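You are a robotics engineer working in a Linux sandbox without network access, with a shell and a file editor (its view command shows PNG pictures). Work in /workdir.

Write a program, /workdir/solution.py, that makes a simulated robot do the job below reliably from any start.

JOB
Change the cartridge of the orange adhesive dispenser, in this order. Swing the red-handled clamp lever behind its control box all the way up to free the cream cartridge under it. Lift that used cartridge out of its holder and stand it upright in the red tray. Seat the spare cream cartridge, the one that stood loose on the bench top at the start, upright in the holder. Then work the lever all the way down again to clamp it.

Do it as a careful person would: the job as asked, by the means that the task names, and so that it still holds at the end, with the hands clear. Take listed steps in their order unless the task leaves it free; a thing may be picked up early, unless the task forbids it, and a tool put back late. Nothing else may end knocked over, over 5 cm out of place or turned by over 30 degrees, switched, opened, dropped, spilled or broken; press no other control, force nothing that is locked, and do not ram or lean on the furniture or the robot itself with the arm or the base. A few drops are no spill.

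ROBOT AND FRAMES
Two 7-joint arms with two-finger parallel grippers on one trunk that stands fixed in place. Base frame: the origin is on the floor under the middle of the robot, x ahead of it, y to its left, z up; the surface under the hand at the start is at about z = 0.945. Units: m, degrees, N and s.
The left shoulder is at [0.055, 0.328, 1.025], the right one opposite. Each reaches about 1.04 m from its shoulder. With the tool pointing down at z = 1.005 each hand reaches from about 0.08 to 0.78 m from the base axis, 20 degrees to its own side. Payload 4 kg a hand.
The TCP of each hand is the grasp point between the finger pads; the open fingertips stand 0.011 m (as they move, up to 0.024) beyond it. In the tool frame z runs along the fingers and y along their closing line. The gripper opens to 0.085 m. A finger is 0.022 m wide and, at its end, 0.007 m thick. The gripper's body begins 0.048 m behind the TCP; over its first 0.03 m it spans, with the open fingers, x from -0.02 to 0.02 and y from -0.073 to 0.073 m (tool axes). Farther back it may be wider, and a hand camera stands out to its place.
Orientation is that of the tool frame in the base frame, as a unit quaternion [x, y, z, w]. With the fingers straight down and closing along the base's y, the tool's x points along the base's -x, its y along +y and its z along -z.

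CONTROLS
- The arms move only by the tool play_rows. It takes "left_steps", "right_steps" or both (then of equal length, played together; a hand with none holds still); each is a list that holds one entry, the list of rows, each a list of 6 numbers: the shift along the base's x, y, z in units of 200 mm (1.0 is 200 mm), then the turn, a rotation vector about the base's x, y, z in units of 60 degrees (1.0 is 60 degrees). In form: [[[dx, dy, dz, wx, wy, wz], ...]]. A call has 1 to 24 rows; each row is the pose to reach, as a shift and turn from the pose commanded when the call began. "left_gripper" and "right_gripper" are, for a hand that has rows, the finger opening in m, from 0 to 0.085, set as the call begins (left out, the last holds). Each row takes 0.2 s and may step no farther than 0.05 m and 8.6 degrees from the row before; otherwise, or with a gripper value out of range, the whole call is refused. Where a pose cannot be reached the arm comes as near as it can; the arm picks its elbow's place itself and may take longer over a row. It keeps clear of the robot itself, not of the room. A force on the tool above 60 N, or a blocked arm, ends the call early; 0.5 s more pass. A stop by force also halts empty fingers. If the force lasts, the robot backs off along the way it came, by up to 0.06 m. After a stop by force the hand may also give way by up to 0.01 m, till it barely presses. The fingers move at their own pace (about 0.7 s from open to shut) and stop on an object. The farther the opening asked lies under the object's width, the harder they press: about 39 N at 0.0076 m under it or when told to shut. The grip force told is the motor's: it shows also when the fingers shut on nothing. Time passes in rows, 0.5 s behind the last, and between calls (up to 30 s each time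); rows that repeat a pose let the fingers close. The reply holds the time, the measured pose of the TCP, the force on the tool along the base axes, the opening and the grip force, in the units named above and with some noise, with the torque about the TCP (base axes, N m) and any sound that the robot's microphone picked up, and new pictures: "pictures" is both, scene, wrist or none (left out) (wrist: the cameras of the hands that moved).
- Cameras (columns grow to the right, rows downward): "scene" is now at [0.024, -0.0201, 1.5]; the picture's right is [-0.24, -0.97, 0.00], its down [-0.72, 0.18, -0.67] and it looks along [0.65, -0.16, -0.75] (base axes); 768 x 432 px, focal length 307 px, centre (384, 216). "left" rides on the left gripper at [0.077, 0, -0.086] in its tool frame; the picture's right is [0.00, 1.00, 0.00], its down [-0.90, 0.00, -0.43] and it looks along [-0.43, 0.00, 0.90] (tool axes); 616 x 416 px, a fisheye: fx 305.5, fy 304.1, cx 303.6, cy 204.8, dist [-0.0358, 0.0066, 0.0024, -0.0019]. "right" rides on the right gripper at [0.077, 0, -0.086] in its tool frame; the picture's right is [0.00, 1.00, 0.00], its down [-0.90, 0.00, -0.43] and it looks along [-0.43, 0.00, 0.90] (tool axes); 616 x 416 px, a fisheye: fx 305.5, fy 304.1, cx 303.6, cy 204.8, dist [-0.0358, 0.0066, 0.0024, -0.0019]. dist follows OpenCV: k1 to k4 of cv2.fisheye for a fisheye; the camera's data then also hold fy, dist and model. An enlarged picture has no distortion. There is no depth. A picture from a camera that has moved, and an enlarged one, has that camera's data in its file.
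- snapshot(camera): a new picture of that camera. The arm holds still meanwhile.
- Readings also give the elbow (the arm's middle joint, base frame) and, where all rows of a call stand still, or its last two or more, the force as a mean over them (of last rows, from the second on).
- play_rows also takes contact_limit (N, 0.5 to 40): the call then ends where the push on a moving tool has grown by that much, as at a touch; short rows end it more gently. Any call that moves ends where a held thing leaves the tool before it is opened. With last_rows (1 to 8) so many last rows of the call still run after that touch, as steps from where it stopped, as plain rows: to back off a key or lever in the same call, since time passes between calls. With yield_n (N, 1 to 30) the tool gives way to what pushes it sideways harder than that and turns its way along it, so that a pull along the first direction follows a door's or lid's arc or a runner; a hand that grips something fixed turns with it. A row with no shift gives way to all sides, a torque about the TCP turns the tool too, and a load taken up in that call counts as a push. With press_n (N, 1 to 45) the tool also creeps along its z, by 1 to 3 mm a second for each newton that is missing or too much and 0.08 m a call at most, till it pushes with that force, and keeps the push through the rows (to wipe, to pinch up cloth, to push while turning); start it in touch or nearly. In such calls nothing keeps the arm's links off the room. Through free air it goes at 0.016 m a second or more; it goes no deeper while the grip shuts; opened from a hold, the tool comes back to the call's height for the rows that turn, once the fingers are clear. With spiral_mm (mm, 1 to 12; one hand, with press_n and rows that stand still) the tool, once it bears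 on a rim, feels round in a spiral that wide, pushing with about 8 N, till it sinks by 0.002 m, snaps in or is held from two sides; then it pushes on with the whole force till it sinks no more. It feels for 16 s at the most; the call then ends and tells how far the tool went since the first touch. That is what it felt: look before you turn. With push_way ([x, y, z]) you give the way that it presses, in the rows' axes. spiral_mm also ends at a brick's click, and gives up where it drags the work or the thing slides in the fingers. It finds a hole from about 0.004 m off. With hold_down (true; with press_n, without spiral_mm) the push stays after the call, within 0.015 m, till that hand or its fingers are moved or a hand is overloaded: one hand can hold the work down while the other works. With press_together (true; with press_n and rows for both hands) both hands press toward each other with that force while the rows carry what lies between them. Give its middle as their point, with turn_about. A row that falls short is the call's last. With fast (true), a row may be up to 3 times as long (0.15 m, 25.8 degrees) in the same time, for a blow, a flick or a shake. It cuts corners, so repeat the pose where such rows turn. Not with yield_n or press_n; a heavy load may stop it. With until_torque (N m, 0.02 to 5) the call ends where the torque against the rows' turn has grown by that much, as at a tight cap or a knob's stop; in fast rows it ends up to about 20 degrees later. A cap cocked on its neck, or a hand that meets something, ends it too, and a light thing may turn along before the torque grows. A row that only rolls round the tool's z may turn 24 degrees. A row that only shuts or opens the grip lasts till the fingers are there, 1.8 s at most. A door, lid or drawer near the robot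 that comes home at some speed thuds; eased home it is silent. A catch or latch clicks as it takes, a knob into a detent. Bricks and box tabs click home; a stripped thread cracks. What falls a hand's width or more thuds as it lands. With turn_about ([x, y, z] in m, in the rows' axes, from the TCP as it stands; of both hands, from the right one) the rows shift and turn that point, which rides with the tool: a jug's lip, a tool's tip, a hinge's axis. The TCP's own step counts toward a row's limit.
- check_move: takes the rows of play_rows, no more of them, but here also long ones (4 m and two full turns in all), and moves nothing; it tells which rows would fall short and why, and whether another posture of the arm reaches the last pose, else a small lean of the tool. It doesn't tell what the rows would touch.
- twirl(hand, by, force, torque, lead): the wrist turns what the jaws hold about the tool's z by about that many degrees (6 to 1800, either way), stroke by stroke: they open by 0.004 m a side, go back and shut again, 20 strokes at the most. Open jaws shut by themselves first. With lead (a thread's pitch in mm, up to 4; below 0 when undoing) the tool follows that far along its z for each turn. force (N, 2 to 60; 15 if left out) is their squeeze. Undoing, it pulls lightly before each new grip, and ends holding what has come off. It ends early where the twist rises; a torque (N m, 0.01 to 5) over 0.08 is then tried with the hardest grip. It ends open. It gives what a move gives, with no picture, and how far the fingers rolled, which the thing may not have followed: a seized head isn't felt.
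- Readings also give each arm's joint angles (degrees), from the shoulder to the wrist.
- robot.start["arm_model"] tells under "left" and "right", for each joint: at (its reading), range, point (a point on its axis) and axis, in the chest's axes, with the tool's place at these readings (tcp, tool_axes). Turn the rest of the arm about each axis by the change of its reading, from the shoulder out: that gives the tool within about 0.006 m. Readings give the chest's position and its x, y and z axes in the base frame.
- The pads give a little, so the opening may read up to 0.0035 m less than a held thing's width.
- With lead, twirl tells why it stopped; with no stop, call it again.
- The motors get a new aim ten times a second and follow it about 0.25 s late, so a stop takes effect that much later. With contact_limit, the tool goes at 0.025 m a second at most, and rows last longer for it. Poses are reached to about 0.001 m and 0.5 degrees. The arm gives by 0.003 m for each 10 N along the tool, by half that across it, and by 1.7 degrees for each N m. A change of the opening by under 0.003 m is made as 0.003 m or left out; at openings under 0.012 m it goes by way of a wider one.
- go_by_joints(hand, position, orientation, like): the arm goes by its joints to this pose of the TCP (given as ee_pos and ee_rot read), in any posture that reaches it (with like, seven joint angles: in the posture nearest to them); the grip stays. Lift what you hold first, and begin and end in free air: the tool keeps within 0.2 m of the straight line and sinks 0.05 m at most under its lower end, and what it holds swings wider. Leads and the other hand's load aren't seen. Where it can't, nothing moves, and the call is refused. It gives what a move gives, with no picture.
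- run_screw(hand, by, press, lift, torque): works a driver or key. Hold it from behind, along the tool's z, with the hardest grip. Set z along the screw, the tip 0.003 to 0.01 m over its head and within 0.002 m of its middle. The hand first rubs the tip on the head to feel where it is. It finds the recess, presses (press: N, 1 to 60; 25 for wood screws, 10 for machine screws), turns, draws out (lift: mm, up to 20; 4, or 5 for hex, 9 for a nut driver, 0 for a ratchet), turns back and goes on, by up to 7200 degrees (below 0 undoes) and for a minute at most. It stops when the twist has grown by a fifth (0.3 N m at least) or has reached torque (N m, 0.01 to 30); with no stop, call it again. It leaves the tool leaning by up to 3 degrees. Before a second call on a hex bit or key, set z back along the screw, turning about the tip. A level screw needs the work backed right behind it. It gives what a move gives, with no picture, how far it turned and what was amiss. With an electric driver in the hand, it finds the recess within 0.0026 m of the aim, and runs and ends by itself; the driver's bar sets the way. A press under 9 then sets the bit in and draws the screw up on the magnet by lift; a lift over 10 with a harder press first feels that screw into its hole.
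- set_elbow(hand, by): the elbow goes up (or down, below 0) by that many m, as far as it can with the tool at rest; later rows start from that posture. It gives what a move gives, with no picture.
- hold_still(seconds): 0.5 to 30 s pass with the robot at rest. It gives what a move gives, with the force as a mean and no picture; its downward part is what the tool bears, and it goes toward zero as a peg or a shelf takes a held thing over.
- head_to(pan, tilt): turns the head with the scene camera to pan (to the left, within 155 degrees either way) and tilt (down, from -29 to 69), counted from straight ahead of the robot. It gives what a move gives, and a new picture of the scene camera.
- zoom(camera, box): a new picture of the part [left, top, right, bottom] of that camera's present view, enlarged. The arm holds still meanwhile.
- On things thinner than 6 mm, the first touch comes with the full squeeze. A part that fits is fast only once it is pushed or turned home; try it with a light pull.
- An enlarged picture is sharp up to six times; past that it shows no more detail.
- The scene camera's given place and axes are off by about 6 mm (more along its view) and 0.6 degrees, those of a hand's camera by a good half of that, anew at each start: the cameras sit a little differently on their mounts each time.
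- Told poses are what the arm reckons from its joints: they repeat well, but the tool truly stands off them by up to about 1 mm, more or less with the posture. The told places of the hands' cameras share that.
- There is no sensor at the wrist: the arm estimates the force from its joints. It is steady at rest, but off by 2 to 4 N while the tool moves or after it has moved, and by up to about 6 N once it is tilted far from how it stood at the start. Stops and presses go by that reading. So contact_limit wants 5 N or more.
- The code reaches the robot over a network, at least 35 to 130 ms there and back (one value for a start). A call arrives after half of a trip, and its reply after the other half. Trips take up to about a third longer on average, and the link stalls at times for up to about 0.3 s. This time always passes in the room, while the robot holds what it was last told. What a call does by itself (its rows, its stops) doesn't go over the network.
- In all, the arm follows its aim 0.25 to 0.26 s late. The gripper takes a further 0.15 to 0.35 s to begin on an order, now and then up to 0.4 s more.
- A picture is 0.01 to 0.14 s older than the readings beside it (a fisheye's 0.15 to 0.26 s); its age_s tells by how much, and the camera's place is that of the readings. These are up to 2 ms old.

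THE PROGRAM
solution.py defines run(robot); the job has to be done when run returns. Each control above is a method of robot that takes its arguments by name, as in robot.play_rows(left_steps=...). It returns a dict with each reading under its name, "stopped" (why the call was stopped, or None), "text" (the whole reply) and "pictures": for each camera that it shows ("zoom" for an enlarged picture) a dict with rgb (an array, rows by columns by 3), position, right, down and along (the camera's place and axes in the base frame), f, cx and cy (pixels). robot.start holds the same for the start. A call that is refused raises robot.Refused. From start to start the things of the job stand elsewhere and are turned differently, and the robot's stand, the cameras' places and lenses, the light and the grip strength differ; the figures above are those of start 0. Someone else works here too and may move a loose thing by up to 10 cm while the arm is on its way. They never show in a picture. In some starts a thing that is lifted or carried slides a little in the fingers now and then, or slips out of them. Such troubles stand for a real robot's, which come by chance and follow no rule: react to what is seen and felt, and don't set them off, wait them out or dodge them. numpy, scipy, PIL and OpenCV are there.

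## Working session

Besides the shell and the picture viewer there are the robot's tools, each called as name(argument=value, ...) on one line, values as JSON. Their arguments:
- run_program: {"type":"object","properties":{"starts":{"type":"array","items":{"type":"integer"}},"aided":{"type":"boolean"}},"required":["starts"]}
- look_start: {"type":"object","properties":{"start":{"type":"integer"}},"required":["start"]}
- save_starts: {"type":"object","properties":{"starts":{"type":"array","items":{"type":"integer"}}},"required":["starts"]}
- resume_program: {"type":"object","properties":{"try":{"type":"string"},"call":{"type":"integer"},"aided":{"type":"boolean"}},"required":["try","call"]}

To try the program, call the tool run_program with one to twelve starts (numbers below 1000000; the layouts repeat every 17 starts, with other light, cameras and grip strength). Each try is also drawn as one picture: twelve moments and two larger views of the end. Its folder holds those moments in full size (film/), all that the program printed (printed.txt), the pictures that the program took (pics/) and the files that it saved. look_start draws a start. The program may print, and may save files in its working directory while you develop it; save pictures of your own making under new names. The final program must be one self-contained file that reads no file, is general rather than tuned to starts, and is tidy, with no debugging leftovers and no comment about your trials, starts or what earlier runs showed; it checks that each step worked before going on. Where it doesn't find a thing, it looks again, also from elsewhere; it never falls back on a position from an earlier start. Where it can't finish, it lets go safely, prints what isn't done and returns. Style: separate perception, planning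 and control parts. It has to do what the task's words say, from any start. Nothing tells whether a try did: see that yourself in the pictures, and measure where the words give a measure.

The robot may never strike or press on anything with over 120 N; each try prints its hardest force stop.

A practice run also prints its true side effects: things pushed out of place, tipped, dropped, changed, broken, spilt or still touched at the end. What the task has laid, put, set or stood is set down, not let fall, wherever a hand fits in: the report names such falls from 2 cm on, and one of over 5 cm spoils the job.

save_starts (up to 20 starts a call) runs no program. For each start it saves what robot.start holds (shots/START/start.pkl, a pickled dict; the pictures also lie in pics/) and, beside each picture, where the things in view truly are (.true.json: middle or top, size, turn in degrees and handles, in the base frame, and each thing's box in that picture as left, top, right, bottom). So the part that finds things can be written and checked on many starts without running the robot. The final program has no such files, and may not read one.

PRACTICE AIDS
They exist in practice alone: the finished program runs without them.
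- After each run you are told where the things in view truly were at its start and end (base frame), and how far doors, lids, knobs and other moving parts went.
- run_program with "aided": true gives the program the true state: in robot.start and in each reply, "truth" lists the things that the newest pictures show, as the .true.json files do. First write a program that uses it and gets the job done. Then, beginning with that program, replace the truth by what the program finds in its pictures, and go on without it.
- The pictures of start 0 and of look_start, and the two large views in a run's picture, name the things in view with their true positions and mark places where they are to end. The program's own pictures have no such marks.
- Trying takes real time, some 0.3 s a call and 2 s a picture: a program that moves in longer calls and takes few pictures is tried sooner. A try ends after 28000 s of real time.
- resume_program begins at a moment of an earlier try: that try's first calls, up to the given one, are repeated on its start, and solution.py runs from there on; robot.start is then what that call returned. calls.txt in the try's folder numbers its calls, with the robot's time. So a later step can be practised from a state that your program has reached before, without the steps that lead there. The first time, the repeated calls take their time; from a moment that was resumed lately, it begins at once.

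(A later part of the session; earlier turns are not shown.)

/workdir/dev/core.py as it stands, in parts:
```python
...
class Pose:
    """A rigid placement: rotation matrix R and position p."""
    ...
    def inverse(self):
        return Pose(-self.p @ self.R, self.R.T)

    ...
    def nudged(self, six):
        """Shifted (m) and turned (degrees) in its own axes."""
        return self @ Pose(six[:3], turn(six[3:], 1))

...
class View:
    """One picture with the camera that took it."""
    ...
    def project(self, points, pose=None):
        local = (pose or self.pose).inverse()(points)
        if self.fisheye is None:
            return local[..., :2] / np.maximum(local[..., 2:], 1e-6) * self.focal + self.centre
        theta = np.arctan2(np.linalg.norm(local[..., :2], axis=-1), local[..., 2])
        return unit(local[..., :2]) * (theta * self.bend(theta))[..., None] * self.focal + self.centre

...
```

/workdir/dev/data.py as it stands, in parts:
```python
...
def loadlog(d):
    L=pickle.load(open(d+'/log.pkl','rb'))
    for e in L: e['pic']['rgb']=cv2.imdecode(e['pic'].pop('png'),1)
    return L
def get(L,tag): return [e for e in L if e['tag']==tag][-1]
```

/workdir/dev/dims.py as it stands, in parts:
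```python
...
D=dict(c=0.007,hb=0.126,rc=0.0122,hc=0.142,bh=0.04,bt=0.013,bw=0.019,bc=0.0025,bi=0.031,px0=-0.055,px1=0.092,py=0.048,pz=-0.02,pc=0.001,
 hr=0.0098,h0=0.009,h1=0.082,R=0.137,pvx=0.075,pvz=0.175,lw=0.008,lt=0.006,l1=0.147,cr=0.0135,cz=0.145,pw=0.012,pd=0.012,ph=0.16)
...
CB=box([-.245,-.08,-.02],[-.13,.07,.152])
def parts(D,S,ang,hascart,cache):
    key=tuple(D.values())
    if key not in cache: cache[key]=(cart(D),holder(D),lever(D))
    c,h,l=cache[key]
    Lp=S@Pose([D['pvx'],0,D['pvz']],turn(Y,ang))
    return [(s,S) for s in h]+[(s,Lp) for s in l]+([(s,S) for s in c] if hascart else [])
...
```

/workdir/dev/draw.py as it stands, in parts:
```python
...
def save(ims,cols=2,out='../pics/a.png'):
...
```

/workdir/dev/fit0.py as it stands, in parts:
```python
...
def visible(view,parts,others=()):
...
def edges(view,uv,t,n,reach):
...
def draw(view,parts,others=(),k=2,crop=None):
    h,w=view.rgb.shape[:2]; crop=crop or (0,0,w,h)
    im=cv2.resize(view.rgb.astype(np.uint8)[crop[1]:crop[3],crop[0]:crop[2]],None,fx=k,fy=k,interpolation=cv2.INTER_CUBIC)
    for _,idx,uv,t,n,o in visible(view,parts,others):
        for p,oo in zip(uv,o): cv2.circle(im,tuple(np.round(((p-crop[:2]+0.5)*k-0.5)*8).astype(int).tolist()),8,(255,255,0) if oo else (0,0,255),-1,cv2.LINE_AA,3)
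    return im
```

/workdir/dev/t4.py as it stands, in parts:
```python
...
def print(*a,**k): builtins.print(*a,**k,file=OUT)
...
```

```bash
cd /workdir; cat dev/lib0.py dev/t4.py; cat dev/data.py dev/draw.py dev/mont.py dev/kin.py dev/camlib.py
```

```text
import numpy as np, pickle, cv2
from scipy.spatial.transform import Rotation as Rot
np.set_printoptions(precision=4,suppress=True,linewidth=170)
def tool(yaw=0,lean=0,roll=0):
    return (Rot.from_euler('z',yaw,degrees=True)*Rot.from_euler('y',-lean,degrees=True)*Rot.from_euler('z',roll,degrees=True)).as_matrix()@np.diag([-1,1,-1.])
class Hand:
    def __init__(s,robot,name):
        s.r=robot; s.n=name; s.last=robot.start
    @property
    def p(s): return np.array(s.last[s.n+'_ee_pos'])
    @property
    def R(s): return Rot.from_quat(s.last[s.n+'_ee_rot']).as_matrix()
    def show(s,tag=''):
        l=s.last;n=s.n
        print(tag,'t',l['time_s'],'p',s.p,'F',l[n+'_ft_force'],'M',l[n+'_moment'],'w',l[n+'_grip_width'],l[n+'_finger_force'],'q',l[n+'_joint angles'],'stop',l['stopped'],l.get('sound'))
    def path(s,poses,grip=None,**kw):
        for i in range(0,len(poses),24):
            p0,R0=s.p,s.R
            rows=[list(map(float,np.r_[(p-p0)/0.2,Rot.from_matrix(R@R0.T).as_rotvec(degrees=True)/60])) for p,R in poses[i:i+24]]
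            a={s.n+'_steps':[rows]}
            if grip is not None: a[s.n+'_gripper']=grip
            s.last=s.r.play_rows(**a,**kw)
            if s.last['stopped']: break
        return s.last
    def move(s,p,R=None,step=0.035,turn=7,grip=None,hold=0,**kw):
        p=np.array(p,float);p0,R0=s.p,s.R
        R=R0 if R is None else R
        w=Rot.from_matrix(R@R0.T).as_rotvec()
        n=int(max(1,np.ceil(np.linalg.norm(p-p0)/step),np.ceil(np.degrees(np.linalg.norm(w))/turn)))
        return s.path([(p0+(p-p0)*k/n,Rot.from_rotvec(w*k/n).as_matrix()@R0) for k in list(range(1,n+1))+[n]*hold],grip,**kw)
    def grip(s,w,**kw):
        s.last=s.r.play_rows(**{s.n+'_steps':[[[0.]*6]],s.n+'_gripper':w},**kw); return s.last
    def joints(s,p,R,like=None):
        kw={} if like is None else dict(like=like)
        s.last=s.r.go_by_joints(hand=s.n,position=list(map(float,p)),orientation=Rot.from_matrix(R).as_quat().tolist(),**kw); return s.last
def truth(rep,name):
    t=rep['truth']
    t=t['things'] if isinstance(t,dict) and 'things' in t else t
    return [x for x in t if name in x['name']]
import io,builtins
OUT=io.StringIO()
def print(*a,**k): builtins.print(*a,**k,file=OUT)
class Stop(Exception): pass
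def run(robot):
    log=[]
    try: job(robot,log)
    except Stop as e: print('STOP',e); builtins.print('STOP',e)
    finally: pickle.dump(log,open('log.pkl','wb')); open('out.txt','w').write(OUT.getvalue())
def job(robot,log):
    st=robot.start
    L=Hand(robot,'left'); H=Hand(robot,'right')
    def snap(tag):
        robot.hold_still(seconds=0.5)
        r=robot.snapshot(camera='right'); d=dict(r['pictures']['right']); d['png']=cv2.imencode('.png',d.pop('rgb'))[1]
        log.append(dict(tag=tag,pic=d,truth=r['truth'],p=H.p,R=H.R,w=H.last['right_grip_width'])); return r
    def mv(tag,p,R=None,**kw):
        H.move(p,R,**kw)
        if H.last['stopped'] or np.linalg.norm(H.p-p)>0.004: H.show('!!'+tag+str(np.round(p,3))); print(H.last['text'].split('time_s')[0])
    def near(r,p):
        c=truth(r,'cartridge')
        return min(c,key=lambda c:np.linalg.norm(np.array(c['centre'])-p)) if c else None
    def held(tag):
        r=snap(tag); c=near(r,H.p+[0,0,-0.0315])
        print(tag,'w',H.last['right_grip_width'],None if c is None else (np.array(c['centre'])-H.p+[0,0,0.0315],c['tilt'],c['yaw']))
        if H.last['right_grip_width']<0.05 or c is None or np.linalg.norm(np.array(c['centre'])-H.p+[0,0,0.0315])>0.05:
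            H.show('lost'); H.move(H.p+[-0.03,0,0.05],grip=0.085); print(truth(snap('lost'),'cartridge')); raise Stop('lost at '+tag)
    L.move(L.p+[0,0,0.10]); L.move([0.2,0.58,1.25],tool(30,10)); L.show('park')
    H.move(H.p+[0,0,0.09])
    H.joints([0.36,-0.22,1.21],tool(-10,10),like=[20,5,0,85,10,80,140]); H.show('posture')
    mv('s',[0.40,-0.18,1.22],tool(-5,22)); r=snap('station_a')
    mv('s',[0.40,0.0,1.22],tool(-5,22)); r=snap('station_b')
    lev=truth(r,'lever')[0]; piv=np.array(lev['pivot']); hold=piv+[-0.075,0,-0.175]
    mv('s',[0.28,0.03,1.19],tool(0,0)); r=snap('bench'); H.show('bench')
    sp=[c for c in truth(r,'cartridge') if c['centre'][0]<0.55][0]
    tr=truth(r,'parts tray')[0]; print(sp,tr)
    mv('v1',hold+[-0.09,0.0,0.28],tool(0,28)); snap('near_a'); H.show('near_a')
    mv('v2',hold+[-0.07,0.02,0.29],tool(-10,25,-45)); snap('near_b')
    mv('v3',hold+[-0.06,-0.11,0.28],tool(15,30,-100)); snap('near_c'); H.show('near_c')
    def lp(a):
        a_=np.radians(a); R=tool(0,42+0.04*a,-90); return piv+[-0.137*np.cos(a_),-0.05,0.137*np.sin(a_)]-0.006*R[:,2], R
    p,R=lp(0)
    mv('pre',p-0.07*R[:,2],R,grip=0.045); snap('near_d')
    mv('at',p,R,step=0.015); H.show('at')
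    H.grip(0.023); H.show('grip')
    for a0 in range(0,90,15):
        H.path([lp(a0+k) for k in (5,10,15)]); H.show('up%d'%(a0+15))
    H.path([lp(a) for a in range(92,109,2)],contact_limit=10); H.show('upend')
    snap('lever_held')
    H.grip(0.045)
    p,R=lp(100)
    mv('back',p-0.07*R[:,2],R); print(truth(snap('lever_up'),'lever')[0]['now'])
    g=hold+[0,0,0.104]; R=tool(0,20)
    mv('pre',g+[-0.10,0,0.17],R,grip=0.085); snap('used_far')
    mv('pre',g-0.075*R[:,2],R); snap('used_pre')
    mv('at',g,R,step=0.015); H.show('at'); snap('used_at')
    H.grip(0.0); held('used_grip')
    mv('lift',g+[0,0,0.06],R,step=0.012); held('used_lift')
    mv('lift',g+[-0.07,0,0.18],R); held('used_high'); H.show('high')
    t=np.array(tr['centre']); t[2]=0.864+0.104; Rt=tool(15,20)
    mv('over',[hold[0]-0.31,g[1],g[2]+0.18]); held('used_mid')
    mv('tray',t+[-0.05,-0.01,0.17],Rt); held('used_tray_far')
    tr=truth(log[-1],'parts tray')[0]; print(tr); t=np.array(tr['centre']); t[2]=0.864+0.104
    mv('tray',t+[0,0,0.06],Rt); held('used_tray'); H.show('tray')
    tr=truth(log[-1],'parts tray')[0]; print(tr); t=np.array(tr['centre']); t[2]=0.864+0.104
    mv('tray',t+[0,0,0.06],Rt)
    H.move(t+[0,0,-0.01],Rt,step=0.005,contact_limit=6); H.show('down'); held('used_down')
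    H.grip(0.085)
    mv('back',H.p-0.075*Rt[:,2]); snap('used_placed')
    mv('up',H.p+[0,0,0.10])
    mv('s',[0.28,0.0,1.19],tool(0,0)); r=snap('bench2')
    sp=near(r,sp['centre']); print(sp)
    for k in range(3):
        s=np.array(sp['centre']); s[2]=0.86+0.104; y=(sp['yaw']+60)%90-60; Rs=tool(y,20)
        if k==0: mv('over',s-0.16*Rs[:,2],Rs); sp=near(snap('spare_far'),sp['centre']); print(sp); continue
        mv('pre',s-0.075*Rs[:,2],Rs); sp=near(snap('spare_pre'),sp['centre']); print(sp)
        if np.linalg.norm(np.array(sp['centre'])[:2]-s[:2])<0.004: break
    mv('at',s,Rs,step=0.015); H.show('at'); snap('spare_at')
    H.grip(0.0); held('spare_grip')
    mv('lift',s+[0,0,0.04],Rs); held('spare_lift')
    mv('lift',[min(s[0],hold[0]-0.31),s[1],g[2]+0.18],Rs); held('spare_high')
    mv('over',g+[-0.07,0,0.18],R); held('spare_mid')
    mv('over',g+[0,0,0.06],R); held('spare_over'); H.show('over')
    c=near(log[-1],H.p); off=np.array(c['centre'])-H.p+[0,0,0.0315]
    H.move(g-off+[0,0,0.06]); H.move(g-off+[0,0,-0.01],R,step=0.005,contact_limit=8); H.show('down'); held('spare_down')
    if H.p[2]+off[2]>g[2]+0.005: raise Stop('not seated')
    H.grip(0.085); mv('back',g-0.075*R[:,2],R); snap('spare_seated')
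    mv('back',g+[-0.10,0,0.17],R)
    p,R=lp(100)
    mv('pre',p-0.07*R[:,2],R,grip=0.045); snap('lever_up2'); mv('at',p,R,step=0.015); H.grip(0.023); H.show('grip')
    for a0 in range(100,10,-15):
        H.path([lp(a0-k) for k in (5,10,15)]); H.show('dn%d'%(a0-15))
    H.path([lp(a) for a in range(8,-9,-2)],contact_limit=12); H.show('dnend')
    H.grip(0.045); p,R=lp(0); mv('back',p-0.07*R[:,2],R); snap('lever_down')
    mv('back',H.p+[-0.1,0,0.08])
import pickle,glob,cv2,numpy as np
def loadlog(d):
    L=pickle.load(open(d+'/log.pkl','rb'))
    for e in L: e['pic']['rgb']=cv2.imdecode(e['pic'].pop('png'),1)
    return L
def get(L,tag): return [e for e in L if e['tag']==tag][-1]
from camlib import *
from PIL import Image
import itertools
def boxedges(lo,hi):
    C=np.array(list(itertools.product(*zip(lo,hi))))
    return [(C[i],C[j]) for i in range(8) for j in range(i) if (C[i]!=C[j]).sum()==1]
def circle(c,r,axis=2,n=32):
    a=np.linspace(0,2*np.pi,n+1); o=[i for i in range(3) if i!=axis]
    P=np.tile(np.array(c,float),(n+1,1)); P[:,o[0]]+=r*np.cos(a); P[:,o[1]]+=r*np.sin(a)
    return list(zip(P[:-1],P[1:]))
def overlay(cam,edges,crop=None,k=2,col=(255,255,0)):
    h,w=cam.rgb.shape[:2]; crop=crop or (0,0,w,h)
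    im=cv2.resize(cam.rgb[crop[1]:crop[3],crop[0]:crop[2]],None,fx=k,fy=k,interpolation=cv2.INTER_CUBIC)
    for a,b in edges:
        P=np.linspace(a,b,12); uv=(cam.proj(P)-crop[:2])*k-0.5
        cv2.polylines(im,[np.round(uv*8).astype(np.int32)],False,col,1,cv2.LINE_AA,3)
    return im
def save(ims,cols=2,out='../pics/a.png'):
    rows=[ims[i:i+cols] for i in range(0,len(ims),cols)]
    W=max(sum(i.shape[1] for i in r) for r in rows);H=sum(max(i.shape[0] for i in r) for r in rows)
    o=np.zeros((H,W,3),np.uint8);y=0
    for r in rows:
        x=0
        for i in r: o[y:y+i.shape[0],x:x+i.shape[1]]=i; x+=i.shape[1]
        y+=max(i.shape[0] for i in r)
    Image.fromarray(o).save(out)
import sys
from PIL import Image
def mont(files,out,cols=2,scale=1.0):
    ims=[Image.open(f).convert('RGB') for f in files]
    ims=[i.resize((int(i.width*scale),int(i.height*scale)),Image.LANCZOS) for i in ims]
    rows=[ims[i:i+cols] for i in range(0,len(ims),cols)]
    W=max(sum(i.width for i in r) for r in rows);H=sum(max(i.height for i in r) for r in rows)
    im=Image.new('RGB',(W,H));y=0
    for r in rows:
        x=0
        for i in r: im.paste(i,(x,y)); x+=i.width
        y+=max(i.height for i in r)
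    im.save(out)
if __name__=='__main__':
    mont(sys.argv[4:],sys.argv[1],int(sys.argv[2]),float(sys.argv[3]))
import numpy as np, pickle
from scipy.spatial.transform import Rotation as Rot
from scipy.optimize import least_squares
class Arm:
    def __init__(s,start,hand):
        m=start['arm_model'][hand]
        s.at=np.array(m['at']); s.rng=np.array(m['range']); s.pt=np.array(m['point']); s.ax=np.array(m['axis']); s.ax/=np.linalg.norm(s.ax,axis=1)[:,None]
        s.tcp=np.array(m['tcp']); s.R0=Rot.from_matrix(np.array(m['tool_axes']).T).as_matrix(); s.c=np.array(start['chest position'])
    def fk(s,q):
        R=np.eye(3); t=np.zeros(3); pts=[]
        for i in range(7):
            pts.append(R@s.pt[i]+t+s.c)
            Ri=Rot.from_rotvec(s.ax[i]*np.radians(q[i]-s.at[i])).as_matrix()
            t=R@(s.pt[i]-Ri@s.pt[i])+t; R=R@Ri
        return R@s.tcp+t+s.c,R@s.R0,np.array(pts)
    def ik(s,p,R,q0,w=None):
        q0=np.array(q0,float)
        def f(q):
            pp,RR,_=s.fk(q)
            return np.r_[(pp-p)*1000,Rot.from_matrix(RR@R.T).as_rotvec()*300,(q-q0)*0.002,q[2]*0.05]
        r=least_squares(f,np.clip(q0,s.rng[:,0]+1,s.rng[:,1]-1),bounds=(s.rng[:,0],s.rng[:,1]))
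        return r.x,np.abs(r.fun[:6]).max()
def tool(yaw=0,lean=0,roll=0):
    return (Rot.from_euler('z',yaw,degrees=True)*Rot.from_euler('y',-lean,degrees=True)*Rot.from_euler('z',roll,degrees=True)).as_matrix()@np.diag([-1,1,-1.])
if __name__=='__main__':
    np.set_printoptions(precision=3,suppress=True,linewidth=150)
    st=pickle.load(open('../shots/0/start.pkl','rb'))
    A=Arm(st,'right')
    q0=[20,20,0,90,0,70,150]
    for n,p,R in [('start',[.373,-.335,1.13],tool()),('survey',[.42,-.08,1.28],tool()),('survey',[.42,-.08,1.28],tool(-20)),('hold',[.66,-.17,.99],tool(0,20)),('hold',[.71,-.02,.99],tool(0,20)),('hold',[.71,-.02,1.15],tool(0,20)),
        ('lev',[.6,-.21,1.055],tool(0,50,-90)),('lev',[.65,-.066,1.055],tool(0,50,-90)),('lev',[.81,-.066,1.19],tool(0,15,-90)),('lev',[.81,-.066,1.26],tool(0,15,-90)),('lev',[.81,-.066,1.19],tool(0,35,-90)),
        ('spare',[.215,-.108,.97],tool(0,20)),('spare',[.215,-.108,.97],tool(-60,20)),('spare',[.215,-.108,.97],tool(30,20)),('spare',[.238,-.213,.97],tool(0,20)),('spare',[.238,-.213,1.15],tool(0,20)),('spare',[.238,-.213,.97],tool(-60,20)),('spare',[.43,-.115,.97],tool(0,20)),
        ('tray',[.33,.32,.975],tool(30,20)),('tray',[.25,.29,.975],tool(30,20)),('tray',[.25,.1,1.15],tool(0,20))]:
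        q,e=A.ik(np.array(p),R,q0); print(n,p,q.round(0),round(e,2),A.fk(q)[2][3],A.fk(q)[2][5])
import numpy as np, json, cv2
from scipy.spatial.transform import Rotation as Rot
np.set_printoptions(precision=4,suppress=True,linewidth=170)
def loadpic(path):
    d=json.load(open(path.replace('.png','.json'))); d['rgb']=cv2.imread(path)[:,:,::-1].copy(); return d
class Cam:
    def __init__(s,d):
        s.rgb=d['rgb']; s.p=np.array(d['position'],float); s.R=Rot.from_matrix(np.array([d['right'],d['down'],d['along']]).T).as_matrix()
        s.f=np.array([d['f'],d.get('fy',d['f'])]); s.c=np.array([d['cx'],d['cy']]); s.k=np.array(d['dist']) if d.get('model')=='fisheye' else None
    def proj(s,X):
        c=(np.asarray(X,float)-s.p)@s.R
        if s.k is None: return c[...,:2]/c[...,2:]*s.f+s.c
        r=np.maximum(np.linalg.norm(c[...,:2],axis=-1),1e-9); th=np.arctan2(r,c[...,2]); t2=th*th
        d=th*(1+t2*(s.k[0]+t2*(s.k[1]+t2*(s.k[2]+t2*s.k[3]))))
        return c[...,:2]*(d/r)[...,None]*s.f+s.c
    def ray(s,uv):
        m=(np.asarray(uv,float)-s.c)/s.f
        if s.k is None: v=np.concatenate([m,np.ones_like(m[...,:1])],-1)
        else:
            d=np.maximum(np.linalg.norm(m,axis=-1),1e-9); th=d.copy()
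            for _ in range(8):
                t2=th*th; th=d/(1+t2*(s.k[0]+t2*(s.k[1]+t2*(s.k[2]+t2*s.k[3]))))
            v=np.concatenate([m*(np.sin(th)/d)[...,None],np.cos(th)[...,None]],-1)
        v=v@s.R.T; return v/np.linalg.norm(v,axis=-1,keepdims=True)
    def on(s,uv,axis,val):
        v=s.ray(uv); return s.p+v*((val-s.p[axis])/v[...,axis])[...,None]
def tri(obs):
    A=np.zeros((3,3));b=np.zeros(3)
    for c,uv in obs:
        v=c.ray(uv); M=np.eye(3)-np.outer(v,v); A+=M; b+=M@c.p
    X=np.linalg.solve(A,b); return X,[np.linalg.norm(c.proj(X)-uv).round(1) for c,uv in obs]
```

```bash
cd /workdir/dev; cat > v1.py <<'E'
from data import *; from draw import save
import sys
L=loadlog('../runs/'+sys.argv[1]); save([get(L,t)['pic']['rgb'] for t in sys.argv[2:]],3)
E
python v1.py 005_start2 station_a station_b bench near_a near_b near_c used_pre used_high used_tray_far spare_far spare_over spare_seated
```

```text
(no output)
```

View /workdir/pics/a.png

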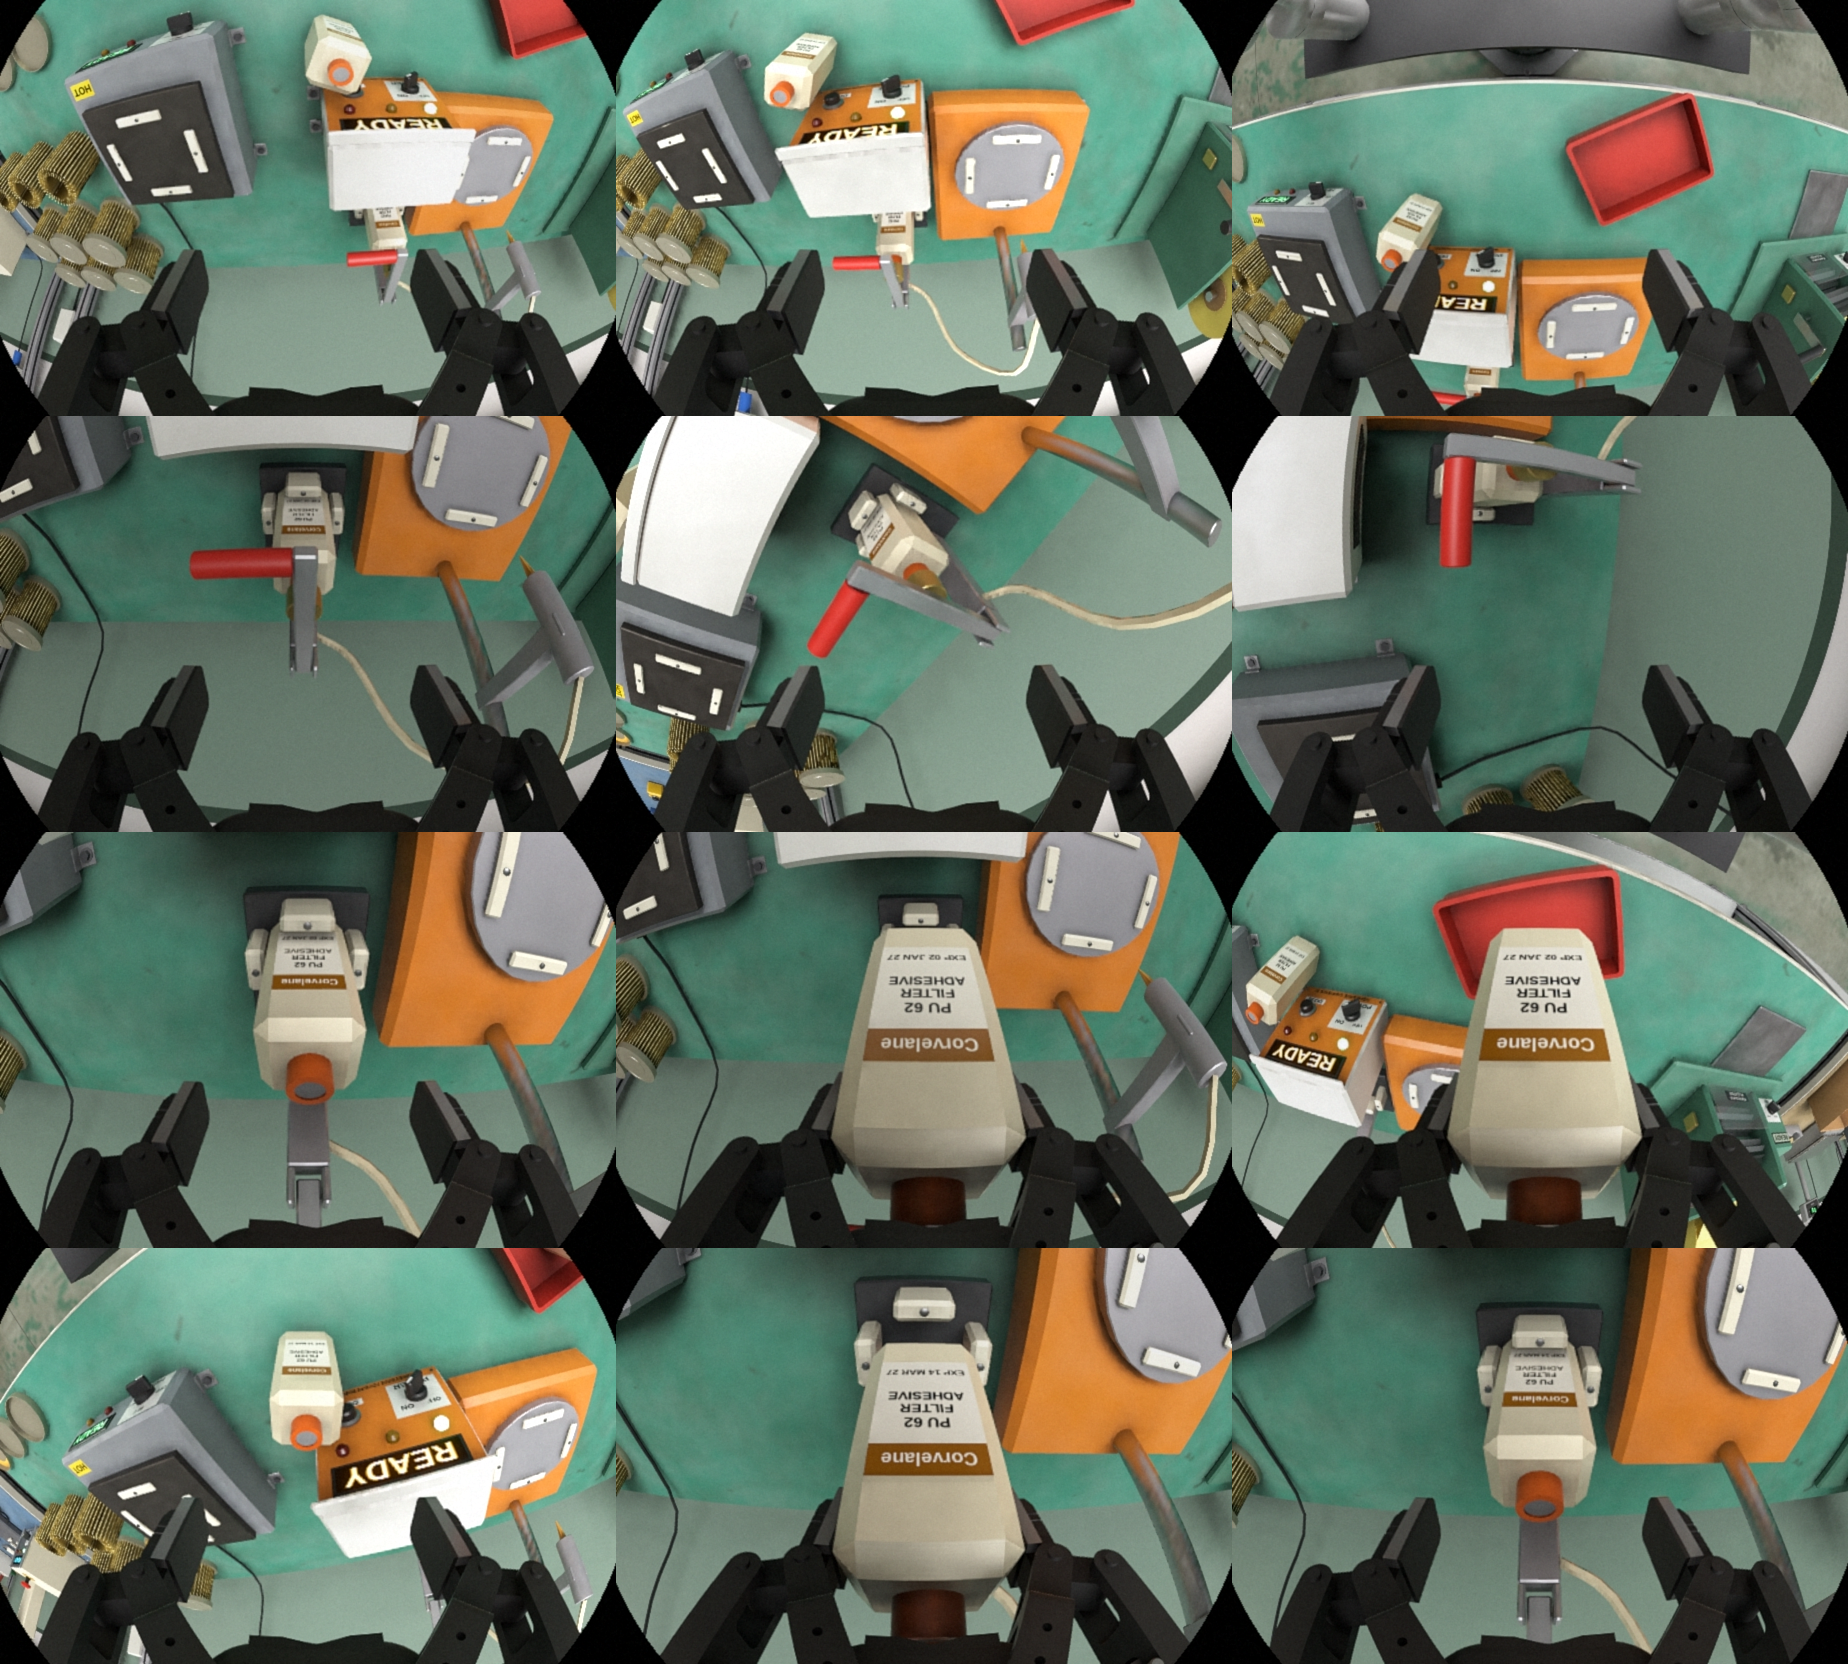

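```bash
cd /workdir/dev; cat > dimfit.py <<'E'
from dims import *
import core, copy, pickle
D.update(h1=0.074)
def bary(s):
    # corner indices and fraction of each edge point
    C=s.corners; out=[]
    for p,w in zip(s.edge_points,s.edge_ways):
        d=C-p; al=d@w; off=np.linalg.norm(d-al[:,None]*w,axis=1); k=np.flatnonzero(off<1e-7)
        a=k[al[k]<0]; b=k[al[k]>0]; a=a[al[a].argmax()]; b=b[al[b].argmin()]
        out.append((a,b,-al[a]/(al[b]-al[a])))
    out=np.array(out); return out[:,0].astype(int),out[:,1].astype(int),out[:,2:]
runs=['004_start4','004_start5','004_start15','005_start0','005_start1','005_start2','005_start3','005_start7','005_start14']
T=[('near_a',0,1),('near_b',0,1),('near_c',0,1),('near_d',0,1),('lever_up',100,1),('used_far',100,1),('used_pre',100,1),('station_a',0,1),('station_b',0,1)]
data=[]
for r in runs:
    L=loadlog('../runs/'+r); lev=[t for t in get(L,'station_b')['truth'] if 'lever' in t['name']][0]
    S=Pose(np.array(lev['pivot'])+[-0.075,0,-0.175])
    data.append(dict(S=S,v=[(View(get(L,t)['pic']),a,h) for t,a,h in T],m=np.zeros(6),s=np.zeros(4)))
free=[k for k in D if k not in('R','pvx','pvz','pc','pd','pw','ph')]
def station(d,s): return d['S'].nudged([*s[:3],0,0,s[3]])
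for it,reach in enumerate([7,6,5,4,3,3,2,2,2]):
    cache={}; nd=len(free); N=nd+10*len(data); H=np.zeros((N,N)); g=np.zeros(N); res=[]
    P0=parts(D,Pose(),0,1,cache); B=[bary(s) for s,_ in P0]
    dC=[]
    for k in free:
        D2=dict(D); D2[k]+=1e-5; dC.append([(s2.corners-s.corners)/1e-5 for (s,_),(s2,_) in zip(P0,parts(D2,Pose(),0,1,{}))])
    for i,d in enumerate(data):
        for v,a,h in d['v']:
            v.pose=v.told.nudged(d['m']); S=station(d,d['s']); pp=parts(D,S,a,h,cache)
            for k,idx,uv,t,n,o in visible(v,pp,[(CB,S)]):
                if not len(idx): continue
                off,st=edges(v,uv,t,n,reach); s,pose=pp[k]; ep=s.edge_points[idx]
                J=np.zeros((len(idx),N)); ia,ib,fr=[x[idx] for x in B[k]]
                for j in range(nd):
                    de=dC[j][k][ia]*(1-fr)+dC[j][k][ib]*fr
                    if np.abs(de).max()>1e-6: J[:,j]=np.sum((v.project(pose(ep+1e-5*de))-uv)*n,1)/1e-5
                for j in range(6):
                    e=np.zeros(6); e[j]=1e-5; J[:,nd+10*i+j]=np.sum((v.project(pose(ep),v.told.nudged(d['m']+e))-uv)*n,1)/1e-5
                for j in range(4):
                    e=np.zeros(4); e[j]=1e-5; p2=station(d,d['s']+e)@S.inverse()@pose; J[:,nd+10*i+6+j]=np.sum((v.project(p2(ep))-uv)*n,1)/1e-5
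                w=np.minimum(st/25,1)/(1+(off/max(0.5,reach/3))**2)*np.where(o,1,0.6)
                H+=J.T@(J*w[:,None]); g+=J.T@(w*off); res+=list(off[st>8])
    sig=np.r_[[0.001]*nd,np.tile([.003]*3+[.35]*3+[.0002]*3+[.05],len(data))]; x=np.r_[np.zeros(nd),np.concatenate([np.r_[d['m'],d['s']] for d in data])]
    dx=np.linalg.solve(H/4+np.diag(1/sig**2),g/4-x/sig**2)
    if it>=2:
        for j,k in enumerate(free): D[k]+=dx[j]
    for i,d in enumerate(data): d['m']+=dx[nd+10*i:nd+10*i+6]; d['s']+=dx[nd+10*i+6:nd+10*i+10]
    print(it,np.median(np.abs(res)).round(3),len(res))
print({k:round(float(v),4) for k,v in D.items()})
for r,d in zip(runs,data): print(r,(d['m']*[1e3,1e3,1e3,1,1,1]).round(2),(d['s']*[1e3,1e3,1e3,1]).round(2))
pickle.dump((D,{r:d['m'] for r,d in zip(runs,data)}),open('dims.pkl','wb'))
d=data[5]; S=station(d,d['s']); ims=[]
for (v,a,h) in [d['v'][i] for i in (0,1,2,3,4,6)]:
    v.pose=v.told.nudged(d['m']); ims.append(draw(v,parts(D,S,a,h,{}),[(CB,S)],2,(150,0,450,320)))
save(ims,3)
E
time python dimfit.py
```

```text
0 2.008 59145
1 1.59 59258
2 1.234 58721
3 0.95 58554
4 0.703 57285
5 0.589 57623
6 0.494 54478
7 0.475 54504
8 0.465 54334
{'c': 0.008, 'hb': 0.1304, 'rc': 0.0119, 'hc': 0.1415, 'bh': 0.0394, 'bt': 0.0131, 'bw': 0.0182, 'bc': 0.002, 'bi': 0.0319, 'px0': -0.0555, 'px1': 0.0897, 'py': 0.0489, 'pz': -0.022, 'pc': 0.001, 'hr': 0.0097, 'h0': 0.0075, 'h1': 0.0743, 'R': 0.137, 'pvx': 0.075, 'pvz': 0.175, 'lw': 0.008, 'lt': 0.0059, 'l1': 0.147, 'cr': 0.0145, 'cz': 0.1455, 'pw': 0.012, 'pd': 0.012, 'ph': 0.16}
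004_start4 [ 1.81  3.34  1.79  0.21 -0.68  0.24] [ 1.51  0.07  0.9  -0.01]
004_start5 [-0.21  0.16  0.99  0.18  0.18 -0.03] [-0.34  0.15 -0.29 -0.03]
004_start15 [ 3.23  1.11 -6.45  0.27 -0.08  0.21] [ 0.77 -0.79  0.57 -0.01]
005_start0 [ 3.92  2.83 -3.98  0.17  0.06 -0.19] [-0.21 -0.14 -0.31 -0.02]
005_start1 [ 2.55 -1.91 -0.32  0.02  0.19  0.14] [-0.14 -0.1  -0.05 -0.01]
005_start2 [-3.24  2.21  2.22  0.01  0.24 -0.04] [ 0.03  0.2  -0.09 -0.03]
005_start3 [ 2.64  4.17 -0.42  1.1   0.15  0.17] [-0.1  -0.17 -0.05  0.  ]
005_start7 [ 3.44 -2.46 -5.1   0.22  0.15  0.09] [-0.12 -0.02 -0.2  -0.02]
005_start14 [ 1.13 -0.73 -0.87  0.34  0.08 -0.1 ] [-0.17 -0.01 -0.11  0.  ]
real	0m26.739s
user	0m42.562s
sys	0m0.400s
```

View /workdir/pics/a.png

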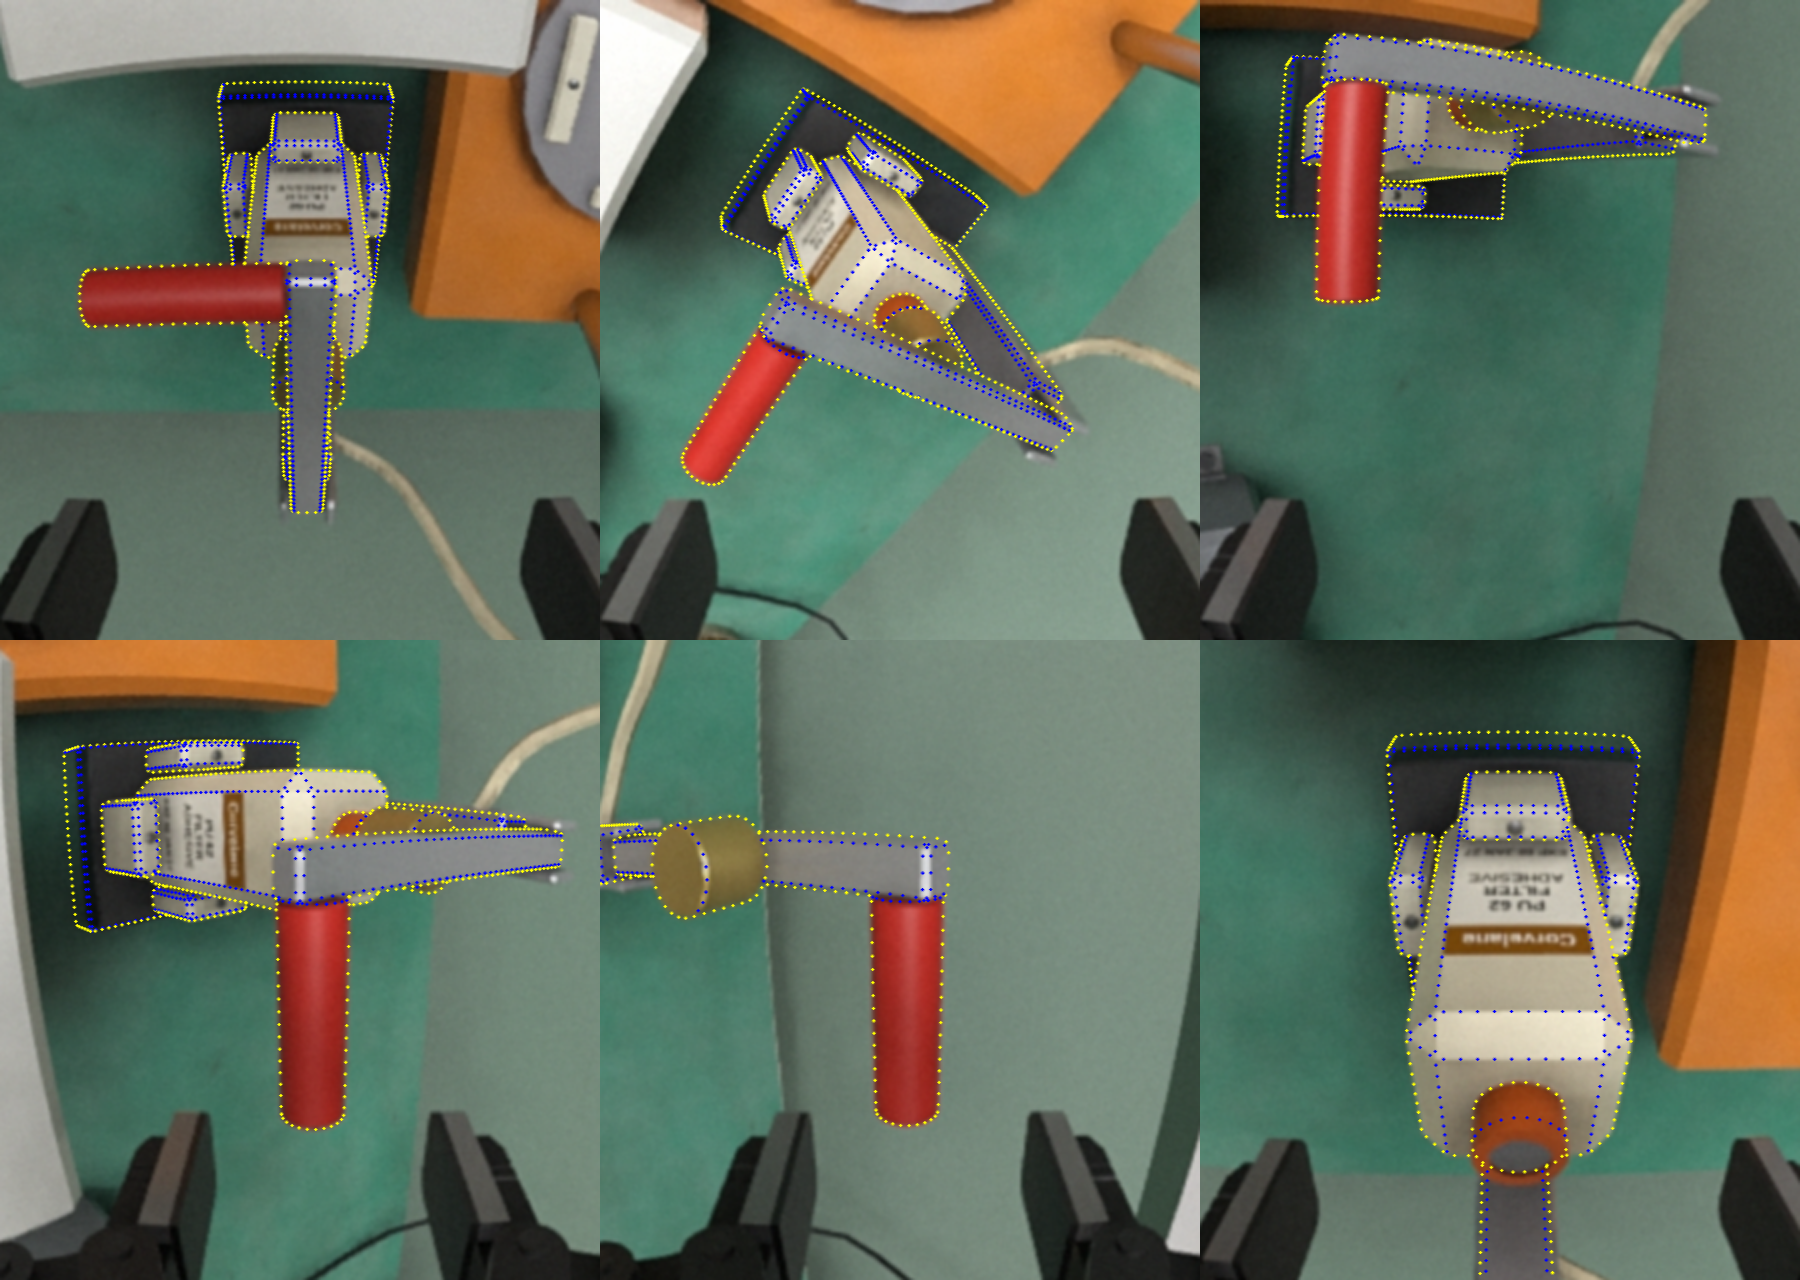

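```bash
cd /workdir/dev; sed -i "s/^D.update(h1=0.074)/D.update(h1=0.074,c=0.008,hb=0.130,hc=0.145,rc=0.012,bw=0.018,bc=0.002,px1=0.09,py=0.049,h0=0.008,cr=0.0145,pw=0.011,pd=0.011,bi=0.0315)/; s/not in('R','pvx','pvz','pc','pd','pw','ph')/not in('R','pvx','pvz','pc','hc')/" dimfit.py; python dimfit.py | tail -11
```

```text
8 0.454 55392
{'c': 0.008, 'hb': 0.1304, 'rc': 0.0119, 'hc': 0.145, 'bh': 0.0391, 'bt': 0.0129, 'bw': 0.0181, 'bc': 0.0016, 'bi': 0.0322, 'px0': -0.0557, 'px1': 0.0897, 'py': 0.0494, 'pz': -0.0229, 'pc': 0.001, 'hr': 0.0097, 'h0': 0.0072, 'h1': 0.0743, 'R': 0.137, 'pvx': 0.075, 'pvz': 0.175, 'lw': 0.008, 'lt': 0.0059, 'l1': 0.147, 'cr': 0.0146, 'cz': 0.1457, 'pw': 0.0132, 'pd': 0.0129, 'ph': 0.1609}
004_start4 [ 1.92  3.11  2.01  0.15 -0.69  0.23] [ 1.63  0.13  0.99 -0.  ]
004_start5 [-0.22  0.2   0.88  0.18  0.19 -0.03] [-0.33  0.16 -0.27 -0.03]
004_start15 [ 3.15  1.06 -6.51  0.27 -0.05  0.18] [ 0.77 -0.77  0.57 -0.01]
005_start0 [ 3.94  2.82 -4.07  0.17  0.07 -0.2 ] [-0.18 -0.13 -0.3  -0.02]
005_start1 [ 2.56 -1.95 -0.43  0.01  0.19  0.14] [-0.13 -0.09 -0.06 -0.  ]
005_start2 [-3.23  2.21  2.13  0.01  0.24 -0.04] [ 0.04  0.21 -0.08 -0.03]
005_start3 [2.86 3.05 0.16 0.95 0.14 0.07] [ 0.08 -0.13  0.05  0.01]
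005_start7 [ 3.42 -2.52 -5.24  0.21  0.15  0.08] [-0.13 -0.04 -0.22 -0.02]
005_start14 [ 1.12 -0.77 -1.03  0.33  0.08 -0.11] [-0.17 -0.   -0.1   0.  ]
```

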